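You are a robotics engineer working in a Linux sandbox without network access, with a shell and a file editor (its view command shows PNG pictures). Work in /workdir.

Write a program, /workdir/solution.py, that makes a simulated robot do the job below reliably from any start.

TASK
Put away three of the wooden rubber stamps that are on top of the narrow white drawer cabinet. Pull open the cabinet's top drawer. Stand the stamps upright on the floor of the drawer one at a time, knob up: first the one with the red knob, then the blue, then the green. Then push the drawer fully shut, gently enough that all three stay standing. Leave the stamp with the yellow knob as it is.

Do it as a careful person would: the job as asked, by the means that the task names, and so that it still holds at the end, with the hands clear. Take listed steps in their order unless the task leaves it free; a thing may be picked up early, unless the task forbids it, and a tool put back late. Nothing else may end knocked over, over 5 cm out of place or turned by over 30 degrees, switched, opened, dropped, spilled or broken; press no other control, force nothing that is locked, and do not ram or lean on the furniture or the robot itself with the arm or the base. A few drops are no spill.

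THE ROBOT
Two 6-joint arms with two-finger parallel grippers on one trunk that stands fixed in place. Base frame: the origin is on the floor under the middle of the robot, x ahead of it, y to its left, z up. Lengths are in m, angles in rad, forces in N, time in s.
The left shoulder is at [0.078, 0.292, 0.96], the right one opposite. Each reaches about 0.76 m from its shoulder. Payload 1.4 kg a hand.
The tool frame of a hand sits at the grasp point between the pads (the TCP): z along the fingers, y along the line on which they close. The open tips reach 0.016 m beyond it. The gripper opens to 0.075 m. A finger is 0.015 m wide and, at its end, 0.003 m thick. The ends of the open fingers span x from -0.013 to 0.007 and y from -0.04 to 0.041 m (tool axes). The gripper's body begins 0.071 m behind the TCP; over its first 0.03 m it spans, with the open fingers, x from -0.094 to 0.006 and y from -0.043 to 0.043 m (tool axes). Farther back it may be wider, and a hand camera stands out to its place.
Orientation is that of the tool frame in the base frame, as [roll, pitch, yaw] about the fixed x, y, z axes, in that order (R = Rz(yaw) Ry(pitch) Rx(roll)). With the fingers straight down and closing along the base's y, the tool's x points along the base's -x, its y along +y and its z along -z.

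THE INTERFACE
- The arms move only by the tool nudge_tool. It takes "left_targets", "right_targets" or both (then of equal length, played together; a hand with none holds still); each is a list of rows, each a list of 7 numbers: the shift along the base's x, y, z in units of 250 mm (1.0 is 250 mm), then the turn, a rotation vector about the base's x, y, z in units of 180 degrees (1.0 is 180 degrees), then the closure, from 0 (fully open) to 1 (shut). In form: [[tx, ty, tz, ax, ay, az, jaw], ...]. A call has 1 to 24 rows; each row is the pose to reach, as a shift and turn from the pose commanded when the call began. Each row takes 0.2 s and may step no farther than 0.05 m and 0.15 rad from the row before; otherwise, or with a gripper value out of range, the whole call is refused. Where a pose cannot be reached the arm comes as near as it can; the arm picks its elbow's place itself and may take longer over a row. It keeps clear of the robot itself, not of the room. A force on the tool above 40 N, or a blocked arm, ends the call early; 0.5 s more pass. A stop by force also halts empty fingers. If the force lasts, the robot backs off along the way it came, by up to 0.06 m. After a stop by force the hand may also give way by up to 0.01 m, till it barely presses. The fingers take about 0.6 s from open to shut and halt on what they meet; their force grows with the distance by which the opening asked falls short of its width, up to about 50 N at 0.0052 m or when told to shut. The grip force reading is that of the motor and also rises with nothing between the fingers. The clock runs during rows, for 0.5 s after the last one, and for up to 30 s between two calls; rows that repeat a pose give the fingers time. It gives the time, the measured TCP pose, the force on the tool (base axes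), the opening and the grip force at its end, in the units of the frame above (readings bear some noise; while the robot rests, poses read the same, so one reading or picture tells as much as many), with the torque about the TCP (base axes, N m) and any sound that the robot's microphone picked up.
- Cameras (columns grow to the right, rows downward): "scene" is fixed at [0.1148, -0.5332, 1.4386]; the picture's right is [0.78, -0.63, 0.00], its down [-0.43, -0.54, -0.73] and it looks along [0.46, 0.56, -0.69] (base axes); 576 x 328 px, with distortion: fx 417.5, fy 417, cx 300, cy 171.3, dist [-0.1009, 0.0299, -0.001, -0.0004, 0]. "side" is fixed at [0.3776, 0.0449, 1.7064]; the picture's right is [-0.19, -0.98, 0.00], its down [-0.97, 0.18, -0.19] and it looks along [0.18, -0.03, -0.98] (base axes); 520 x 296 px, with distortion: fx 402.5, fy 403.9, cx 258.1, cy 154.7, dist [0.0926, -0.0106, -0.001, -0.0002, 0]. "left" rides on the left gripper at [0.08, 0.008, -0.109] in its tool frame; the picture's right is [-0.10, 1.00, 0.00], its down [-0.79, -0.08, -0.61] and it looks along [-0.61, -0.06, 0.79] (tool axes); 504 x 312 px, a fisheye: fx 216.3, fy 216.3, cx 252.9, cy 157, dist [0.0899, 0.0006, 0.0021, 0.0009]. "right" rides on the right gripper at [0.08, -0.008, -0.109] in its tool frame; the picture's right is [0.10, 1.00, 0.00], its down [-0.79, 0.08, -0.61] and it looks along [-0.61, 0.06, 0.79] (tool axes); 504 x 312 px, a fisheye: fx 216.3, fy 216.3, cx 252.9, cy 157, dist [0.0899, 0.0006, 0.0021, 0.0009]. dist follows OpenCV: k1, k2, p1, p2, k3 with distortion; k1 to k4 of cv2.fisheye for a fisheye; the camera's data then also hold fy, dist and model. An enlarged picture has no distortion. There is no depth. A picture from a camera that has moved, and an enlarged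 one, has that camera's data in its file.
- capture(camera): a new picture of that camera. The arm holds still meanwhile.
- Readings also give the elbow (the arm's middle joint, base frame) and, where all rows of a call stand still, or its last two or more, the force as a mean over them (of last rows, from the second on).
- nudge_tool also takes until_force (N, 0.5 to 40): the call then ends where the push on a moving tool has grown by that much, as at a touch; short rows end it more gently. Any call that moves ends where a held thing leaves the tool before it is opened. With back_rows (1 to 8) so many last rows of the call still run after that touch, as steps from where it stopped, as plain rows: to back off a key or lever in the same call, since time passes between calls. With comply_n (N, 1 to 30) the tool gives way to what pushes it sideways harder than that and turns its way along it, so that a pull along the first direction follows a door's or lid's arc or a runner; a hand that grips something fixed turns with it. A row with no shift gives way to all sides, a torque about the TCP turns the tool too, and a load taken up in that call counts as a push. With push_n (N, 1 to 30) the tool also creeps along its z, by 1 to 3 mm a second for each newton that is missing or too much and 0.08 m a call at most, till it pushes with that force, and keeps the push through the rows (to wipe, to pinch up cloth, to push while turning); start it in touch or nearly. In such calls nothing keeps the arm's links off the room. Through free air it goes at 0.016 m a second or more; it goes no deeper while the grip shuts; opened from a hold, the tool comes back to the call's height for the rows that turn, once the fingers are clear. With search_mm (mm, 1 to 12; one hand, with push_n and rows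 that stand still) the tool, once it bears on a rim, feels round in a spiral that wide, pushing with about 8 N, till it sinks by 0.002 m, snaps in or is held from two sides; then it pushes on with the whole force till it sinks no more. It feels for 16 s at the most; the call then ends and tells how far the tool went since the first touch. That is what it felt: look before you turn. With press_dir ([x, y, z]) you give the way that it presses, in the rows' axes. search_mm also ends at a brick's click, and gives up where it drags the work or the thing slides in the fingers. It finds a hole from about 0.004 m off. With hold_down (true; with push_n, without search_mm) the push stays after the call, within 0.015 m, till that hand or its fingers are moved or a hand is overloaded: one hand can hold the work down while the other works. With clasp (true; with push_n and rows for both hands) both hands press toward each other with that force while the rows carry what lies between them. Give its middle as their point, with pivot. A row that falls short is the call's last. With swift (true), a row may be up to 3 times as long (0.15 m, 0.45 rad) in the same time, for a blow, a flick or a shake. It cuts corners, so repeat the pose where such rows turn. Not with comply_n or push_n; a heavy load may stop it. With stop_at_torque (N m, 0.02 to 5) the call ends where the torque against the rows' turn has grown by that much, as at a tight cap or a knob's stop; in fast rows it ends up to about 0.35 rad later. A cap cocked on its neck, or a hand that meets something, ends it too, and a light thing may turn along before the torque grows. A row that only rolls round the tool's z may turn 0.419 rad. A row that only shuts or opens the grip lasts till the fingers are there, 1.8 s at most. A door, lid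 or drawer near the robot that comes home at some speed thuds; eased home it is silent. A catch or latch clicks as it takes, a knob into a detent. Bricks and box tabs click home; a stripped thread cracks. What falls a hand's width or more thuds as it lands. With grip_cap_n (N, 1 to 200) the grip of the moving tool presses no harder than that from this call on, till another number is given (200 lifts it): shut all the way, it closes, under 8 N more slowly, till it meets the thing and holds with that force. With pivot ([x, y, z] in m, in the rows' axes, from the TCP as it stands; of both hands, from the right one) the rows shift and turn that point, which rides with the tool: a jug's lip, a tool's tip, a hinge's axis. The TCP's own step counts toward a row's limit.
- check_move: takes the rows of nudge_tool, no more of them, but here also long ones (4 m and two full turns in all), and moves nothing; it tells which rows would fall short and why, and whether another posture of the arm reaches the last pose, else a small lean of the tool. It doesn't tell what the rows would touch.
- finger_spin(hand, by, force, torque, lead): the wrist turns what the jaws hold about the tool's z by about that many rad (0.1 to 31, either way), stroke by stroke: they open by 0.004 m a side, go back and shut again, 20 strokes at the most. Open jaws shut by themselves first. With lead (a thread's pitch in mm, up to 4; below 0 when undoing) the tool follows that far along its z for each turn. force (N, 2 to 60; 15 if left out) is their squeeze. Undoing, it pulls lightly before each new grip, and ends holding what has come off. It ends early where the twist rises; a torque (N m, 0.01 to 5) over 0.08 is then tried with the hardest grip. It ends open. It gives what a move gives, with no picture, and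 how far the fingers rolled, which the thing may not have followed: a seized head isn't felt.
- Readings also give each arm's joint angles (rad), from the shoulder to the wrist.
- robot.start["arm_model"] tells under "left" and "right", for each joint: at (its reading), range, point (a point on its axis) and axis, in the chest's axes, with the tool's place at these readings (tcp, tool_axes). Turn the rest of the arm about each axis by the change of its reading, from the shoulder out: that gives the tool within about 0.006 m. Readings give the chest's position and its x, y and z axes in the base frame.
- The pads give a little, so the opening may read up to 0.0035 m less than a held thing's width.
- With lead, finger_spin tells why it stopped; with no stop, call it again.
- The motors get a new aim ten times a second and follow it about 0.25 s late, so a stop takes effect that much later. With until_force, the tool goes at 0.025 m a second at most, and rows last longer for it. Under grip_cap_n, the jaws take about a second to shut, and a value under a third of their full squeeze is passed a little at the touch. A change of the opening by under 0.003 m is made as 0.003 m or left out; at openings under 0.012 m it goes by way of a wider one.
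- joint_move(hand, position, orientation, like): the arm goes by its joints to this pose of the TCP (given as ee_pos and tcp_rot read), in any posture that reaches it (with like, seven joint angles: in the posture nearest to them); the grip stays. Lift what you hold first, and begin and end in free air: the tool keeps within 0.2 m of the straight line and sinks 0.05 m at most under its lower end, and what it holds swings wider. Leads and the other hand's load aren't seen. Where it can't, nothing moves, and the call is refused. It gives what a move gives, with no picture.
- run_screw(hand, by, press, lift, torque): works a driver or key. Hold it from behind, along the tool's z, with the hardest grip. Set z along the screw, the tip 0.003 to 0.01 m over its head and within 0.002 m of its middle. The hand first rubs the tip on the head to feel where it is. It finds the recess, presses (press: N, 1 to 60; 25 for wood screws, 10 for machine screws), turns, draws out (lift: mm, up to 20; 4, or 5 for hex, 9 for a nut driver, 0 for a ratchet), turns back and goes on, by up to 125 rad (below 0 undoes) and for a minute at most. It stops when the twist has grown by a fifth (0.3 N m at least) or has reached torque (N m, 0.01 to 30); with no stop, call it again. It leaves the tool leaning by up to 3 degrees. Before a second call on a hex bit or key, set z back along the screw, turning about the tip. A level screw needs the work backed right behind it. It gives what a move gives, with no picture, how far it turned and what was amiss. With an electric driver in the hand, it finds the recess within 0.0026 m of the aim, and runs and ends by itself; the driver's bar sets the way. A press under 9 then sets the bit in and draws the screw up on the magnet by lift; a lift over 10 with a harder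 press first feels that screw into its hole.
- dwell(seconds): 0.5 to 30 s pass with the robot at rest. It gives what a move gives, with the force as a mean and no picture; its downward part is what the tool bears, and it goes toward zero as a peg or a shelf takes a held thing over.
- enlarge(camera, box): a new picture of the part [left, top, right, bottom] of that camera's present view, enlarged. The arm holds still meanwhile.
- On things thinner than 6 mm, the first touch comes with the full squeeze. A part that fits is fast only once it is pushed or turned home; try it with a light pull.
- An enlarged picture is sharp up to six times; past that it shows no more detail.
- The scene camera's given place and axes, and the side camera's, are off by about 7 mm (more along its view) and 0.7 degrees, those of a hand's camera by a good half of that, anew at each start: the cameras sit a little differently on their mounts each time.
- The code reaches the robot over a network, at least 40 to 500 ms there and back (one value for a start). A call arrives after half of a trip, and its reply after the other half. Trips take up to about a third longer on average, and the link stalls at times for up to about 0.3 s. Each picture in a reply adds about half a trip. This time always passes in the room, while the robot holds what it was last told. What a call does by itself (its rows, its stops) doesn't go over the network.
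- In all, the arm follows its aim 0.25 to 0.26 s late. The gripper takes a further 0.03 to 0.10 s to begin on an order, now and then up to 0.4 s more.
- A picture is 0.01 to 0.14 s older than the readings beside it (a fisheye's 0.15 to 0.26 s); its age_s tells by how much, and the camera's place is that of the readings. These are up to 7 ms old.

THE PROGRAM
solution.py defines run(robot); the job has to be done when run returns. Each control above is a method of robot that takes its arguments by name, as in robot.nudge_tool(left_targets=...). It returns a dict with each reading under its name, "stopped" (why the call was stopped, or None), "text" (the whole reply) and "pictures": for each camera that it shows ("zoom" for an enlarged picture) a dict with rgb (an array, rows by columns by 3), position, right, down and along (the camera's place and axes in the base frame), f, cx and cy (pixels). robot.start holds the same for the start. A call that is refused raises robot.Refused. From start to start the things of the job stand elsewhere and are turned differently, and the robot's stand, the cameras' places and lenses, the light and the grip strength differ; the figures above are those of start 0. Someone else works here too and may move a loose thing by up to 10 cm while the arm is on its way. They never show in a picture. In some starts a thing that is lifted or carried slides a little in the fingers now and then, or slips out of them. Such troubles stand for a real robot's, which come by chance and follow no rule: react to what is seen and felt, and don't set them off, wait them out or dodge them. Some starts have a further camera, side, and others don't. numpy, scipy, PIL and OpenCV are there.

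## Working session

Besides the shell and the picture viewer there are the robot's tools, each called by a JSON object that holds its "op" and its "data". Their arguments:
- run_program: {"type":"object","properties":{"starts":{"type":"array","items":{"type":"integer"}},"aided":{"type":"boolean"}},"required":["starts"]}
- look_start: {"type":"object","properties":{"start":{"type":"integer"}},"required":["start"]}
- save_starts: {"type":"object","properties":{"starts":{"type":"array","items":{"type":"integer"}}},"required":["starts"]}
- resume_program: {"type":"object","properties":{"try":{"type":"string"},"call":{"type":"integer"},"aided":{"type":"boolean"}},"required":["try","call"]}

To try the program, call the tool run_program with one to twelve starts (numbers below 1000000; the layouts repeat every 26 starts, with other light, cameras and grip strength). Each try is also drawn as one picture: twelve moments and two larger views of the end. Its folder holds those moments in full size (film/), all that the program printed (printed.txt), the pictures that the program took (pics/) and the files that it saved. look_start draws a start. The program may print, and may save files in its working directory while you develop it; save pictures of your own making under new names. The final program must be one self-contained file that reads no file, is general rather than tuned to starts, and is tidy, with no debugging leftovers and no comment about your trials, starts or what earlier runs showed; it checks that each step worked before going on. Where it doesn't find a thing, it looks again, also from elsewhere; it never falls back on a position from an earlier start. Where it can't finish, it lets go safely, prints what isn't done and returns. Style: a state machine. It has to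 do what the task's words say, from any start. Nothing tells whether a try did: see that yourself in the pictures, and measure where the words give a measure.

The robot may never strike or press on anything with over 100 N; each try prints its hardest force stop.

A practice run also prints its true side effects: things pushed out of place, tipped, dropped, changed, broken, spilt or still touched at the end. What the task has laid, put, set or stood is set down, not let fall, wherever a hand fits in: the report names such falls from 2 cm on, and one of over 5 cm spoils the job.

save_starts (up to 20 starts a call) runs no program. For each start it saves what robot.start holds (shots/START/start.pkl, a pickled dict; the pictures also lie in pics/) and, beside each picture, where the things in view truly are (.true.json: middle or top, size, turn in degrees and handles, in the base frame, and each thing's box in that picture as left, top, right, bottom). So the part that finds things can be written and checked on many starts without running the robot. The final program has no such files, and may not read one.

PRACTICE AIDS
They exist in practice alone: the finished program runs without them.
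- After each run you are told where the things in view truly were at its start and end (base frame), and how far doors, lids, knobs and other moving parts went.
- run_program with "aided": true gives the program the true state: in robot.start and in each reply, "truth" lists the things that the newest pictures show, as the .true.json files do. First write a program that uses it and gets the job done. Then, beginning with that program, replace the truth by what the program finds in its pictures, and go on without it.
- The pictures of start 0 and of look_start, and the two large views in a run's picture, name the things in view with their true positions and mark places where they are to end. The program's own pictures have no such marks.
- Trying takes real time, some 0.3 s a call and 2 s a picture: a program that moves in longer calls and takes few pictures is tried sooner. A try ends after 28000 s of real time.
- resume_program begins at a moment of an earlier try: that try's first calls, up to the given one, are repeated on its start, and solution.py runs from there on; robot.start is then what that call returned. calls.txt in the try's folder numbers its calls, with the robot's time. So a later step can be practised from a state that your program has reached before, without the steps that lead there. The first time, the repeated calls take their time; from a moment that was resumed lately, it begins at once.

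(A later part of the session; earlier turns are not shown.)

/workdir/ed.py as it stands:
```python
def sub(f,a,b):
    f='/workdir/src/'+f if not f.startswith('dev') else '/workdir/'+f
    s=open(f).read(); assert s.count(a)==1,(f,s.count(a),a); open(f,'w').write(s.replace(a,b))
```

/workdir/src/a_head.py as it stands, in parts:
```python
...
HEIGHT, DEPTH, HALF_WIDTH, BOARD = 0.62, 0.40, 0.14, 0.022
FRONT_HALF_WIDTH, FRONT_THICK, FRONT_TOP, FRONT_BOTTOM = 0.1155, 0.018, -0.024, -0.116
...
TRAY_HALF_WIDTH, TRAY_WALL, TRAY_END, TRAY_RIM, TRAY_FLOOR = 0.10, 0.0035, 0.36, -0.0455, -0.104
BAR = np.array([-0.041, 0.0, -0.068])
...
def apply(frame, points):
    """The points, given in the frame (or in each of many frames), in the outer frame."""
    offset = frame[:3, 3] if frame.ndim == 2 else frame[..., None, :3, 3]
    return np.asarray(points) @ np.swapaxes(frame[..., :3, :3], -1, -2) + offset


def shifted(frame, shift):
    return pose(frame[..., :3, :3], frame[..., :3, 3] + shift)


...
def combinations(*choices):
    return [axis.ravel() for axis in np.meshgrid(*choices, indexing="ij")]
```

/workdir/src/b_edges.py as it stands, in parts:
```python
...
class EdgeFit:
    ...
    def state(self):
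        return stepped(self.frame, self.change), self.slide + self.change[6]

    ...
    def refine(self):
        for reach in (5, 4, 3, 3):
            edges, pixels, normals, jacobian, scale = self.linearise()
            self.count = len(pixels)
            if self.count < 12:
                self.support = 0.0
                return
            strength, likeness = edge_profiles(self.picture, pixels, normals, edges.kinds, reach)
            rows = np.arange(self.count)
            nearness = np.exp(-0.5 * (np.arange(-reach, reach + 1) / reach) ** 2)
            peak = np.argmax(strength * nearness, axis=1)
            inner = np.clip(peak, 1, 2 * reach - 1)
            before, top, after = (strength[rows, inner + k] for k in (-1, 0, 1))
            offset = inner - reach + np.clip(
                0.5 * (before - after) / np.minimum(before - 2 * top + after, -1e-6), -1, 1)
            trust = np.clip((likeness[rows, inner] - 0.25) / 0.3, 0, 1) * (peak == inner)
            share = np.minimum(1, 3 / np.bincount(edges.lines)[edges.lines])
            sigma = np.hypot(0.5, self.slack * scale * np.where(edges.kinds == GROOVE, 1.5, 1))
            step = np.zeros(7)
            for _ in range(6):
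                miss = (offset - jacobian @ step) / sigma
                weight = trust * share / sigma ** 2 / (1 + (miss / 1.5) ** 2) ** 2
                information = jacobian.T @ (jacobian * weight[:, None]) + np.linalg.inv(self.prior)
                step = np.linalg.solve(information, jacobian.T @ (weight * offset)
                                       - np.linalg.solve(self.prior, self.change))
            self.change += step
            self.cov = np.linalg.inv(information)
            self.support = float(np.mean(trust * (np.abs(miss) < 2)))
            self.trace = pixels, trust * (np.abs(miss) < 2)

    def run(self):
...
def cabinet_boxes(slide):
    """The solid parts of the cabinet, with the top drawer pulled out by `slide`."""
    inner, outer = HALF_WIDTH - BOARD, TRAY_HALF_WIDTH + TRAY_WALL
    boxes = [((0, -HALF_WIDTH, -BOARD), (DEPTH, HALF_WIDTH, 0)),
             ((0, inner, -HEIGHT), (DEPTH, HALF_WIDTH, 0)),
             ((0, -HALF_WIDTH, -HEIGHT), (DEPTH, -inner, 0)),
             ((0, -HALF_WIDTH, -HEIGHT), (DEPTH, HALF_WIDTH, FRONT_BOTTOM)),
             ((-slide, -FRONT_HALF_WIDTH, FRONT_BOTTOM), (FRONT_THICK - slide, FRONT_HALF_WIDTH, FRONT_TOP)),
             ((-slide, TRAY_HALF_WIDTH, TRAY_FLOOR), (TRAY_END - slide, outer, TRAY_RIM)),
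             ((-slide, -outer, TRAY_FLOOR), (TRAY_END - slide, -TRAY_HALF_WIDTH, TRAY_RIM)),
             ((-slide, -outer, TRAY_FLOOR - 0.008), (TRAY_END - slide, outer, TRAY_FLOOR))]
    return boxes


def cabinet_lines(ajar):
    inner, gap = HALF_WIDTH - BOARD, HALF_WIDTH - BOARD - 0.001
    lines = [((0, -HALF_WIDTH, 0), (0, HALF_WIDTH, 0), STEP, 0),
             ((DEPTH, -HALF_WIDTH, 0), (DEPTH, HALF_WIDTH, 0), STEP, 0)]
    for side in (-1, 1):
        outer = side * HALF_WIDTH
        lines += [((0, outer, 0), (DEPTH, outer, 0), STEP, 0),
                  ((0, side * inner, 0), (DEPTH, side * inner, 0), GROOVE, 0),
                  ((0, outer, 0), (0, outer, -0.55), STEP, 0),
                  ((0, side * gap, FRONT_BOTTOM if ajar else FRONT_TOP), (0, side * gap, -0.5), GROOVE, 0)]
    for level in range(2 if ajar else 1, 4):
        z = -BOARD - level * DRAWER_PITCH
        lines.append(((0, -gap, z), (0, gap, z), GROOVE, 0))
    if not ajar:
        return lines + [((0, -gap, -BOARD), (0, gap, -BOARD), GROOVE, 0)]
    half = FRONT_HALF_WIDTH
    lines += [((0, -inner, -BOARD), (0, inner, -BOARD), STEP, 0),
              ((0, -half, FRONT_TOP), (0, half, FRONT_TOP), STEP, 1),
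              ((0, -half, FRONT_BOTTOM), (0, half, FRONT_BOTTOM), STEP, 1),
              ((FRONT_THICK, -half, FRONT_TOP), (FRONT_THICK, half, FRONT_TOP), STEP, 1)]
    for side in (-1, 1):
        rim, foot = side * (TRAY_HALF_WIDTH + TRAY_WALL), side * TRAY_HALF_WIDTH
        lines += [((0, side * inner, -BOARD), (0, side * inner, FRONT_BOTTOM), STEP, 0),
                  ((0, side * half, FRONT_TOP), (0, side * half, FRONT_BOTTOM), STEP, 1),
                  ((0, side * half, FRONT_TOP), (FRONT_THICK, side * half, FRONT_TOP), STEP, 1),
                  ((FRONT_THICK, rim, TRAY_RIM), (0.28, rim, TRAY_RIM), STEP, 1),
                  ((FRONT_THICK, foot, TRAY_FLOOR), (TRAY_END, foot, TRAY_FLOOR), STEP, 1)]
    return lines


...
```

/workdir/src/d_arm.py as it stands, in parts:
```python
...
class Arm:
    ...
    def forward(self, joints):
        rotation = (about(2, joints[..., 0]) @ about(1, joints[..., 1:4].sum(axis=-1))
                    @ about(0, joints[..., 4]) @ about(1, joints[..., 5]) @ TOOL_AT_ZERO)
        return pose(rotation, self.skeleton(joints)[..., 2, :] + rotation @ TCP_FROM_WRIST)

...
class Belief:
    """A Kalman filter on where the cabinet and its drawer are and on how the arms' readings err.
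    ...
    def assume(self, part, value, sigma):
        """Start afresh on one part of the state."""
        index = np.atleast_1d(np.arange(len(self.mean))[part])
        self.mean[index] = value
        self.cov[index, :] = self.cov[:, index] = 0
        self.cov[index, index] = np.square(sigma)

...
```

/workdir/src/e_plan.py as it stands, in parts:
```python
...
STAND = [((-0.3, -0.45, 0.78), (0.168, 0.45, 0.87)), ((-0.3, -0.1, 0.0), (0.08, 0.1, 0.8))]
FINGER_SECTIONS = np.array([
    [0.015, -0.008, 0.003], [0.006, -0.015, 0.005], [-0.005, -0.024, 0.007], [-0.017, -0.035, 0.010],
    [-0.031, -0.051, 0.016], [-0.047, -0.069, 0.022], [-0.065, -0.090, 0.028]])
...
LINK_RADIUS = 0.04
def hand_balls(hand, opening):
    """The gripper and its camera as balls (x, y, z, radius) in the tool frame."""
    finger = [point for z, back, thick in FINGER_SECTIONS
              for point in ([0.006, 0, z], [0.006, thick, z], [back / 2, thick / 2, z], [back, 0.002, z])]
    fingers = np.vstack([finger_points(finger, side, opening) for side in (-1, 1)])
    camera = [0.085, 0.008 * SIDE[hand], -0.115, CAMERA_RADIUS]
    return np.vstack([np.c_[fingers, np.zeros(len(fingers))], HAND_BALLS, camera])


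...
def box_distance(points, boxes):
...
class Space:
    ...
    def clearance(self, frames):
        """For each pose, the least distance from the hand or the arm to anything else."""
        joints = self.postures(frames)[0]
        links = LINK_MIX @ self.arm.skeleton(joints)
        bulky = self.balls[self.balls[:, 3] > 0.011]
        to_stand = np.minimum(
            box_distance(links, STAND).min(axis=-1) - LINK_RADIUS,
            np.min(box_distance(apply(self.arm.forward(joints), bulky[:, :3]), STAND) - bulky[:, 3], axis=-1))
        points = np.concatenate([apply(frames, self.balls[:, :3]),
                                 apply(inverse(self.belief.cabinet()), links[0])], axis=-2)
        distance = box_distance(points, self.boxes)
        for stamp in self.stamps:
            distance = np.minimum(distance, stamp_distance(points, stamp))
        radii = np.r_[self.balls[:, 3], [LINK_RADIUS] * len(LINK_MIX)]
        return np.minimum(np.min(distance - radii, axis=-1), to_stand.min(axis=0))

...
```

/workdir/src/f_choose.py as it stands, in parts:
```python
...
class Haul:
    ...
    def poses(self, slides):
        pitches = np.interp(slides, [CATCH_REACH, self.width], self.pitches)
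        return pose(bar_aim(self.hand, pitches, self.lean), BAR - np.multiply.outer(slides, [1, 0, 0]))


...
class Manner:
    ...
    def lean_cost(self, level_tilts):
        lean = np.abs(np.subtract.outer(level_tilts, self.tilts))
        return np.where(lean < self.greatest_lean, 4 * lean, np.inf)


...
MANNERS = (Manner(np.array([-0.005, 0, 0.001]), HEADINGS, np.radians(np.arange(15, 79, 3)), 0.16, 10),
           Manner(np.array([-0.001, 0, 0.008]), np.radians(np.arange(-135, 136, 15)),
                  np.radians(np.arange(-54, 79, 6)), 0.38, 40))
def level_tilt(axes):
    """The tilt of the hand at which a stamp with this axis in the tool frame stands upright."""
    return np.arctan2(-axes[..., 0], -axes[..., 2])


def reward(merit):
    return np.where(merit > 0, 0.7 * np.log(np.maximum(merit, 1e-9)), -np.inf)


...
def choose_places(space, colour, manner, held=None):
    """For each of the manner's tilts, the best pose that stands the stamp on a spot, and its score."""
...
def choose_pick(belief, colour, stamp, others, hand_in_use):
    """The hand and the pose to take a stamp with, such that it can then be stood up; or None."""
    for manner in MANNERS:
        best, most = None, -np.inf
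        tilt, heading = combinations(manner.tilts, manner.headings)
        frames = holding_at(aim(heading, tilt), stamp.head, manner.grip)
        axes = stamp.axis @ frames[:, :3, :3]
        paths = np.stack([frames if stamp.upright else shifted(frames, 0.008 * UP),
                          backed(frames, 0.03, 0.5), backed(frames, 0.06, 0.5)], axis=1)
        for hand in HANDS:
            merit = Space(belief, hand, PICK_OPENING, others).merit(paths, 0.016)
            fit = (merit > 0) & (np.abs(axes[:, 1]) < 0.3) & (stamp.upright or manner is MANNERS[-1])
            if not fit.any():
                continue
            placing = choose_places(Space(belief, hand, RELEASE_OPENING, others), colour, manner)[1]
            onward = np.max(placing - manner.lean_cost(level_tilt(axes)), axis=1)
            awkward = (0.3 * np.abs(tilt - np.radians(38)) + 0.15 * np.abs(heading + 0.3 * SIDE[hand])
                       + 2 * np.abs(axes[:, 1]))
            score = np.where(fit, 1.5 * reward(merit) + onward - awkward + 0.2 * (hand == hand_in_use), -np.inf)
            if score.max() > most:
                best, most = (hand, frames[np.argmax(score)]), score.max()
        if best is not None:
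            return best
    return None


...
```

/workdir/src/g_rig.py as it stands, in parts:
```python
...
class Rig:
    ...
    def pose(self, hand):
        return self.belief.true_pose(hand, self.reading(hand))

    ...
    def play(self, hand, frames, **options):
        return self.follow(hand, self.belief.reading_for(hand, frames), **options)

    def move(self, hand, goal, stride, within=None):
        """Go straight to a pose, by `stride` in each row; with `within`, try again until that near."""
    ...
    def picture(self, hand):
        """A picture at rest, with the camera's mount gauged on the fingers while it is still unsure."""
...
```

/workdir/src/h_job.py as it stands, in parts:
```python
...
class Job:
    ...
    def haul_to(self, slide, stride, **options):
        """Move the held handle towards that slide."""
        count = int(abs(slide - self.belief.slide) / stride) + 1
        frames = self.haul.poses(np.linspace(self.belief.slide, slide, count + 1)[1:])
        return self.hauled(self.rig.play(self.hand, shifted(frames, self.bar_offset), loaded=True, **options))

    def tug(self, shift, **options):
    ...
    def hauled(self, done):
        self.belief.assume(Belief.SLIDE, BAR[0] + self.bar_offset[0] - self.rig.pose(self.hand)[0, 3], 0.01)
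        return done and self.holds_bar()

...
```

```bash
cd /workdir; cat ed.py; mkdir -p old3; cp src/*.py old3/; awk 'length>104{print FILENAME": "FNR": "length": "$0}' src/*.py
```

```text
def sub(f,a,b):
    f='/workdir/src/'+f if not f.startswith('dev') else '/workdir/'+f
    s=open(f).read(); assert s.count(a)==1,(f,s.count(a),a); open(f,'w').write(s.replace(a,b))
src/a_head.py: 100: 105:     """Poses after `start` up to `end`, at most `stride` metres and three times as many radians apart."""
src/b_edges.py: 231: 109:              ((-slide, -FRONT_HALF_WIDTH, FRONT_BOTTOM), (FRONT_THICK - slide, FRONT_HALF_WIDTH, FRONT_TOP)),
src/b_edges.py: 247: 107:                   ((0, side * gap, FRONT_BOTTOM if ajar else FRONT_TOP), (0, side * gap, -0.5), GROOVE, 0)]
src/c_knobs.py: 73: 107:         """The patches of that paint, also as they grow into paler parts where a knob is glossy or dark."""
src/c_knobs.py: 189: 106:     """The knob that shows about where it is expected, or None; as expected where the cabinet hides it."""
src/e_plan.py: 27: 106:               for point in ([0.006, 0, z], [0.006, thick, z], [back / 2, thick / 2, z], [back, 0.002, z])]
src/e_plan.py: 75: 106:     """The poses drawn back from the handle's bar: along the fingers until they are clear, then upward."""
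src/e_plan.py: 92: 107:         """The joint angles for these poses, as they truly are and as they read, and the reach to spare."""
src/e_plan.py: 111: 110:             np.min(box_distance(apply(self.arm.forward(joints), bulky[:, :3]), STAND) - bulky[:, 3], axis=-1))
src/e_plan.py: 121: 111:         """Up to 1 for each path (a row of poses) that is in easy reach and `roomy` clear; below 0 if unfit."""
src/e_plan.py: 125: 106:             room[ease > 0] = np.minimum((self.clearance(paths[ease > 0]).min(axis=-1) - 0.002) / roomy, 1)
src/e_plan.py: 130: 106:         """The corners of a way from `start` to `goal` that keeps `margin` clear where it can, or None."""
src/e_plan.py: 152: 105:         for back, rise, aside in product((0, 0.04), (0, 0.02, 0.05, 0.09, 0.15, 0.22), (0, -0.04, 0.04)):
src/f_choose.py: 95: 107:     feet = np.vstack([np.c_[x, y, np.full(len(x), TRAY_FLOOR)], np.c_[top_x, top_y, np.zeros(len(top_x))]])
src/f_choose.py: 109: 111:     tilt, spot, heading = combinations(manner.tilts, np.arange(len(feet))[:manner.spot_count], manner.headings)
src/f_choose.py: 137: 112:             score = np.where(fit, 1.5 * reward(merit) + onward - awkward + 0.2 * (hand == hand_in_use), -np.inf)
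src/f_choose.py: 148: 112:         near = replace(manner, tilts=level_tilt(held.axis) + manner.greatest_lean * np.linspace(-0.99, 0.99, 7))
src/g_rig.py: 134: 106:         """Try places for the cabinet all over the floor ahead, and keep the one that fits the picture."""
src/h_job.py: 20: 107:     """A state machine: each state is a method that acts, checks the outcome and returns the next state."""
src/h_job.py: 61: 106:         return corners is not None and all(self.rig.move(self.hand, corner, stride) for corner in corners)
src/h_job.py: 123: 110:         return self.hauled(self.rig.play(self.hand, shifted(frames, self.bar_offset), loaded=True, **options))
src/h_job.py: 132: 108:         self.belief.assume(Belief.SLIDE, BAR[0] + self.bar_offset[0] - self.rig.pose(self.hand)[0, 3], 0.01)
```

```bash
cd /workdir; cat > tidy.py <<'E'
from ed import sub
sub('b_edges.py',"            self.trace = pixels, trust * (np.abs(miss) < 2)\n","")
sub('a_head.py','''"""Poses after `start` up to `end`, at most `stride` metres and three times as many radians apart."""''',
    '''"""Poses after `start` up to `end`, at most `stride` metres and thrice as many radians apart."""''')
sub('b_edges.py','''    inner, outer = HALF_WIDTH - BOARD, TRAY_HALF_WIDTH + TRAY_WALL
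    boxes = [((0, -HALF_WIDTH, -BOARD), (DEPTH, HALF_WIDTH, 0)),
             ((0, inner, -HEIGHT), (DEPTH, HALF_WIDTH, 0)),
             ((0, -HALF_WIDTH, -HEIGHT), (DEPTH, -inner, 0)),
             ((0, -HALF_WIDTH, -HEIGHT), (DEPTH, HALF_WIDTH, FRONT_BOTTOM)),
             ((-slide, -FRONT_HALF_WIDTH, FRONT_BOTTOM), (FRONT_THICK - slide, FRONT_HALF_WIDTH, FRONT_TOP)),
             ((-slide, TRAY_HALF_WIDTH, TRAY_FLOOR), (TRAY_END - slide, outer, TRAY_RIM)),
             ((-slide, -outer, TRAY_FLOOR), (TRAY_END - slide, -TRAY_HALF_WIDTH, TRAY_RIM)),
             ((-slide, -outer, TRAY_FLOOR - 0.008), (TRAY_END - slide, outer, TRAY_FLOOR))]
    return boxes
''','''    inner, outer, half = HALF_WIDTH - BOARD, TRAY_HALF_WIDTH + TRAY_WALL, FRONT_HALF_WIDTH
    return [((0, -HALF_WIDTH, -BOARD), (DEPTH, HALF_WIDTH, 0)),
            ((0, inner, -HEIGHT), (DEPTH, HALF_WIDTH, 0)),
            ((0, -HALF_WIDTH, -HEIGHT), (DEPTH, -inner, 0)),
            ((0, -HALF_WIDTH, -HEIGHT), (DEPTH, HALF_WIDTH, FRONT_BOTTOM)),
            ((-slide, -half, FRONT_BOTTOM), (FRONT_THICK - slide, half, FRONT_TOP)),
            ((-slide, TRAY_HALF_WIDTH, TRAY_FLOOR), (TRAY_END - slide, outer, TRAY_RIM)),
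            ((-slide, -outer, TRAY_FLOOR), (TRAY_END - slide, -TRAY_HALF_WIDTH, TRAY_RIM)),
            ((-slide, -outer, TRAY_FLOOR - 0.008), (TRAY_END - slide, outer, TRAY_FLOOR))]
''')
sub('b_edges.py','''    inner, gap = HALF_WIDTH - BOARD, HALF_WIDTH - BOARD - 0.001
''','''    inner, gap = HALF_WIDTH - BOARD, HALF_WIDTH - BOARD - 0.001
    gap_top = FRONT_BOTTOM if ajar else FRONT_TOP
''')
sub('b_edges.py',"((0, side * gap, FRONT_BOTTOM if ajar else FRONT_TOP), (0,","((0, side * gap, gap_top), (0,")
sub('c_knobs.py','"""The patches of that paint, also as they grow into paler parts where a knob is glossy or dark."""',
    '"""The patches of that paint, also as they grow into a knob\'s glossy or dark parts."""')
sub('c_knobs.py','"""The knob that shows about where it is expected, or None; as expected where the cabinet hides it."""',
    '"""The knob that shows about where it is expected, or None; as expected if the cabinet hides it."""')
sub('e_plan.py','''    finger = [point for z, back, thick in FINGER_SECTIONS
              for point in ([0.006, 0, z], [0.006, thick, z], [back / 2, thick / 2, z], [back, 0.002, z])]
''','''    finger = [[x, y, z] for z, back, thick in FINGER_SECTIONS
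              for x, y in ((0.006, 0), (0.006, thick), (back / 2, thick / 2), (back, 0.002))]
''')
sub('e_plan.py','''"""The poses drawn back from the handle's bar: along the fingers until they are clear, then upward."""''',
    '''"""The poses drawn back from the handle's bar: along the fingers until they are clear, then up."""''')
sub('e_plan.py','"""The joint angles for these poses, as they truly are and as they read, and the reach to spare."""',
    '"""The joint angles for these poses, both true and as they read, and the reach to spare."""')
sub('e_plan.py','''        to_stand = np.minimum(
            box_distance(links, STAND).min(axis=-1) - LINK_RADIUS,
            np.min(box_distance(apply(self.arm.forward(joints), bulky[:, :3]), STAND) - bulky[:, 3], axis=-1))
''','''        centres = apply(self.arm.forward(joints), bulky[:, :3])
        to_stand = np.minimum(box_distance(links, STAND).min(axis=-1) - LINK_RADIUS,
                              np.min(box_distance(centres, STAND) - bulky[:, 3], axis=-1))
''')
sub('e_plan.py','"""Up to 1 for each path (a row of poses) that is in easy reach and `roomy` clear; below 0 if unfit."""',
    '"""For each row of poses: 1 if it is in easy reach and `roomy` clear, below 0 if it is unfit."""')
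sub('e_plan.py','''            room[ease > 0] = np.minimum((self.clearance(paths[ease > 0]).min(axis=-1) - 0.002) / roomy, 1)
''','''            narrowest = self.clearance(paths[ease > 0]).min(axis=-1)
            room[ease > 0] = np.minimum((narrowest - 0.002) / roomy, 1)
''')
sub('e_plan.py','"""The corners of a way from `start` to `goal` that keeps `margin` clear where it can, or None."""',
    '"""The corners of a way to the goal that keeps `margin` clear where it can, or None."""')
sub('e_plan.py','''        for back, rise, aside in product((0, 0.04), (0, 0.02, 0.05, 0.09, 0.15, 0.22), (0, -0.04, 0.04)):
''','''        rises = (0, 0.02, 0.05, 0.09, 0.15, 0.22)
        for back, rise, aside in product((0, 0.04), rises, (0, -0.04, 0.04)):
''')
sub('f_choose.py','''    feet = np.vstack([np.c_[x, y, np.full(len(x), TRAY_FLOOR)], np.c_[top_x, top_y, np.zeros(len(top_x))]])
''','''    feet = np.vstack([np.c_[x, y, np.full(len(x), TRAY_FLOOR)],
                      np.c_[top_x, top_y, np.zeros(len(top_x))]])
''')
sub('f_choose.py','''    tilt, spot, heading = combinations(manner.tilts, np.arange(len(feet))[:manner.spot_count], manner.headings)
''','''    spots = np.arange(min(len(feet), manner.spot_count))
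    tilt, spot, heading = combinations(manner.tilts, spots, manner.headings)
''')
sub('f_choose.py','''                       + 2 * np.abs(axes[:, 1]))
            score = np.where(fit, 1.5 * reward(merit) + onward - awkward + 0.2 * (hand == hand_in_use), -np.inf)
''','''                       + 2 * np.abs(axes[:, 1]) - 0.2 * (hand == hand_in_use))
            score = np.where(fit, 1.5 * reward(merit) + onward - awkward, -np.inf)
''')
sub('f_choose.py','''    for manner in MANNERS:
        near = replace(manner, tilts=level_tilt(held.axis) + manner.greatest_lean * np.linspace(-0.99, 0.99, 7))
        frames, score = choose_places(space, colour, near, held)
        score = score - near.lean_cost(level_tilt(held.axis))
''','''    level = level_tilt(held.axis)
    for manner in MANNERS:
        near = replace(manner, tilts=level + manner.greatest_lean * np.linspace(-0.99, 0.99, 7))
        frames, score = choose_places(space, colour, near, held)
        score = score - near.lean_cost(level)
''')
sub('g_rig.py','"""Try places for the cabinet all over the floor ahead, and keep the one that fits the picture."""',
    '"""Try places for the cabinet all over the floor ahead, and keep the one that fits best."""')
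sub('h_job.py','"""A state machine: each state is a method that acts, checks the outcome and returns the next state."""',
    '"""A state machine: each state is a method that acts, checks the outcome and returns the next."""')
sub('h_job.py','''        return corners is not None and all(self.rig.move(self.hand, corner, stride) for corner in corners)
''','''        return bool(corners) and all(self.rig.move(self.hand, corner, stride) for corner in corners)
''')
sub('h_job.py','''        frames = self.haul.poses(np.linspace(self.belief.slide, slide, count + 1)[1:])
        return self.hauled(self.rig.play(self.hand, shifted(frames, self.bar_offset), loaded=True, **options))
''','''        slides = np.linspace(self.belief.slide, slide, count + 1)[1:]
        frames = shifted(self.haul.poses(slides), self.bar_offset)
        return self.hauled(self.rig.play(self.hand, frames, loaded=True, **options))
''')
sub('h_job.py','''        self.belief.assume(Belief.SLIDE, BAR[0] + self.bar_offset[0] - self.rig.pose(self.hand)[0, 3], 0.01)
''','''        slide = BAR[0] + self.bar_offset[0] - self.rig.pose(self.hand)[0, 3]
        self.belief.assume(Belief.SLIDE, slide, 0.01)
''')
E
python3 tidy.py; awk 'length>104{print FILENAME": "FNR": "length": "$0}' src/*.py; grep -n "yield \[" src/e_plan.py
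```

```text
152:        yield [goal]
161:            yield [corner for before, corner in zip(corners, corners[1:])
```

```bash
cd /workdir; cat > final.sh <<'E'
cd /workdir; cat src/*.py > solution.py; python3 - <<'P'
import ast,re,collections
s=open('solution.py').read(); t=ast.parse(s)
words=collections.Counter(re.findall(r'[A-Za-z_]\w*',s))
names=set()
for n in ast.walk(t):
    if isinstance(n,(ast.FunctionDef,ast.ClassDef)): names.add(n.name)
    elif isinstance(n,ast.Name) and isinstance(n.ctx,ast.Store): names.add(n.id)
    elif isinstance(n,ast.Attribute) and isinstance(n.ctx,ast.Store): names.add(n.attr)
    elif isinstance(n,ast.alias): names.add((n.asname or n.name))
print('used once:',[n for n in names if words[n]<2])
for f in ast.walk(t):
    if isinstance(f,ast.FunctionDef):
        st={n.id for n in ast.walk(f) if isinstance(n,ast.Name) and isinstance(n.ctx,ast.Store)}|{a.arg for a in f.args.args}
        ld={n.id for n in ast.walk(f) if isinstance(n,ast.Name) and isinstance(n.ctx,ast.Load)}
        if st-ld-{'_','self'}: print(f.name,st-ld)
import solution
print(len(s.splitlines()),'lines')
P
E
sh final.sh; grep -n "#" solution.py; md5sum solution.py
```

```text
used once: []
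1574 lines
25:# The cabinet and its top drawer.
33:# A stamp: its block, the stem and the head of its knob as rings (height above the foot, radius),
34:# and the knobs' paints (hue, its tolerance, least chroma).
41:# The gripper.
49:# ---------------------------------------------------------------- poses
114:# ---------------------------------------------------------------- pictures and edges
406:# ---------------------------------------------------------------- knobs
605:# ---------------------------------------------------------------- the arms
742:# ---------------------------------------------------------------- room to move
744:# The work table beside the cabinet, the things on it, and the walls.
747:# The robot's own stand, in the base frame.
758:# Balls along the forearm and the wrist, as blends of the elbow's and the two wrist joints' places.
904:# ---------------------------------------------------------------- choosing poses
977:# The usual manner, and the fingertips' for a stamp that has toppled or is hard to reach.
1060:# ---------------------------------------------------------------- driving the robot
1065:# How far friction lets each joint lag behind its command, to either side.
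1207:# ---------------------------------------------------------------- the job
1209:# Poses of the base frame, high over the furniture: a place, a heading and a tilt in degrees.
1256:    # Moves and looks that the states share.
1347:    # The states that find the things and work the drawer.
1447:    # The states that put one stamp away.
1547:    # The ends.
ec2a96a59a4beacc17c050c461c1ec04  solution.py
```

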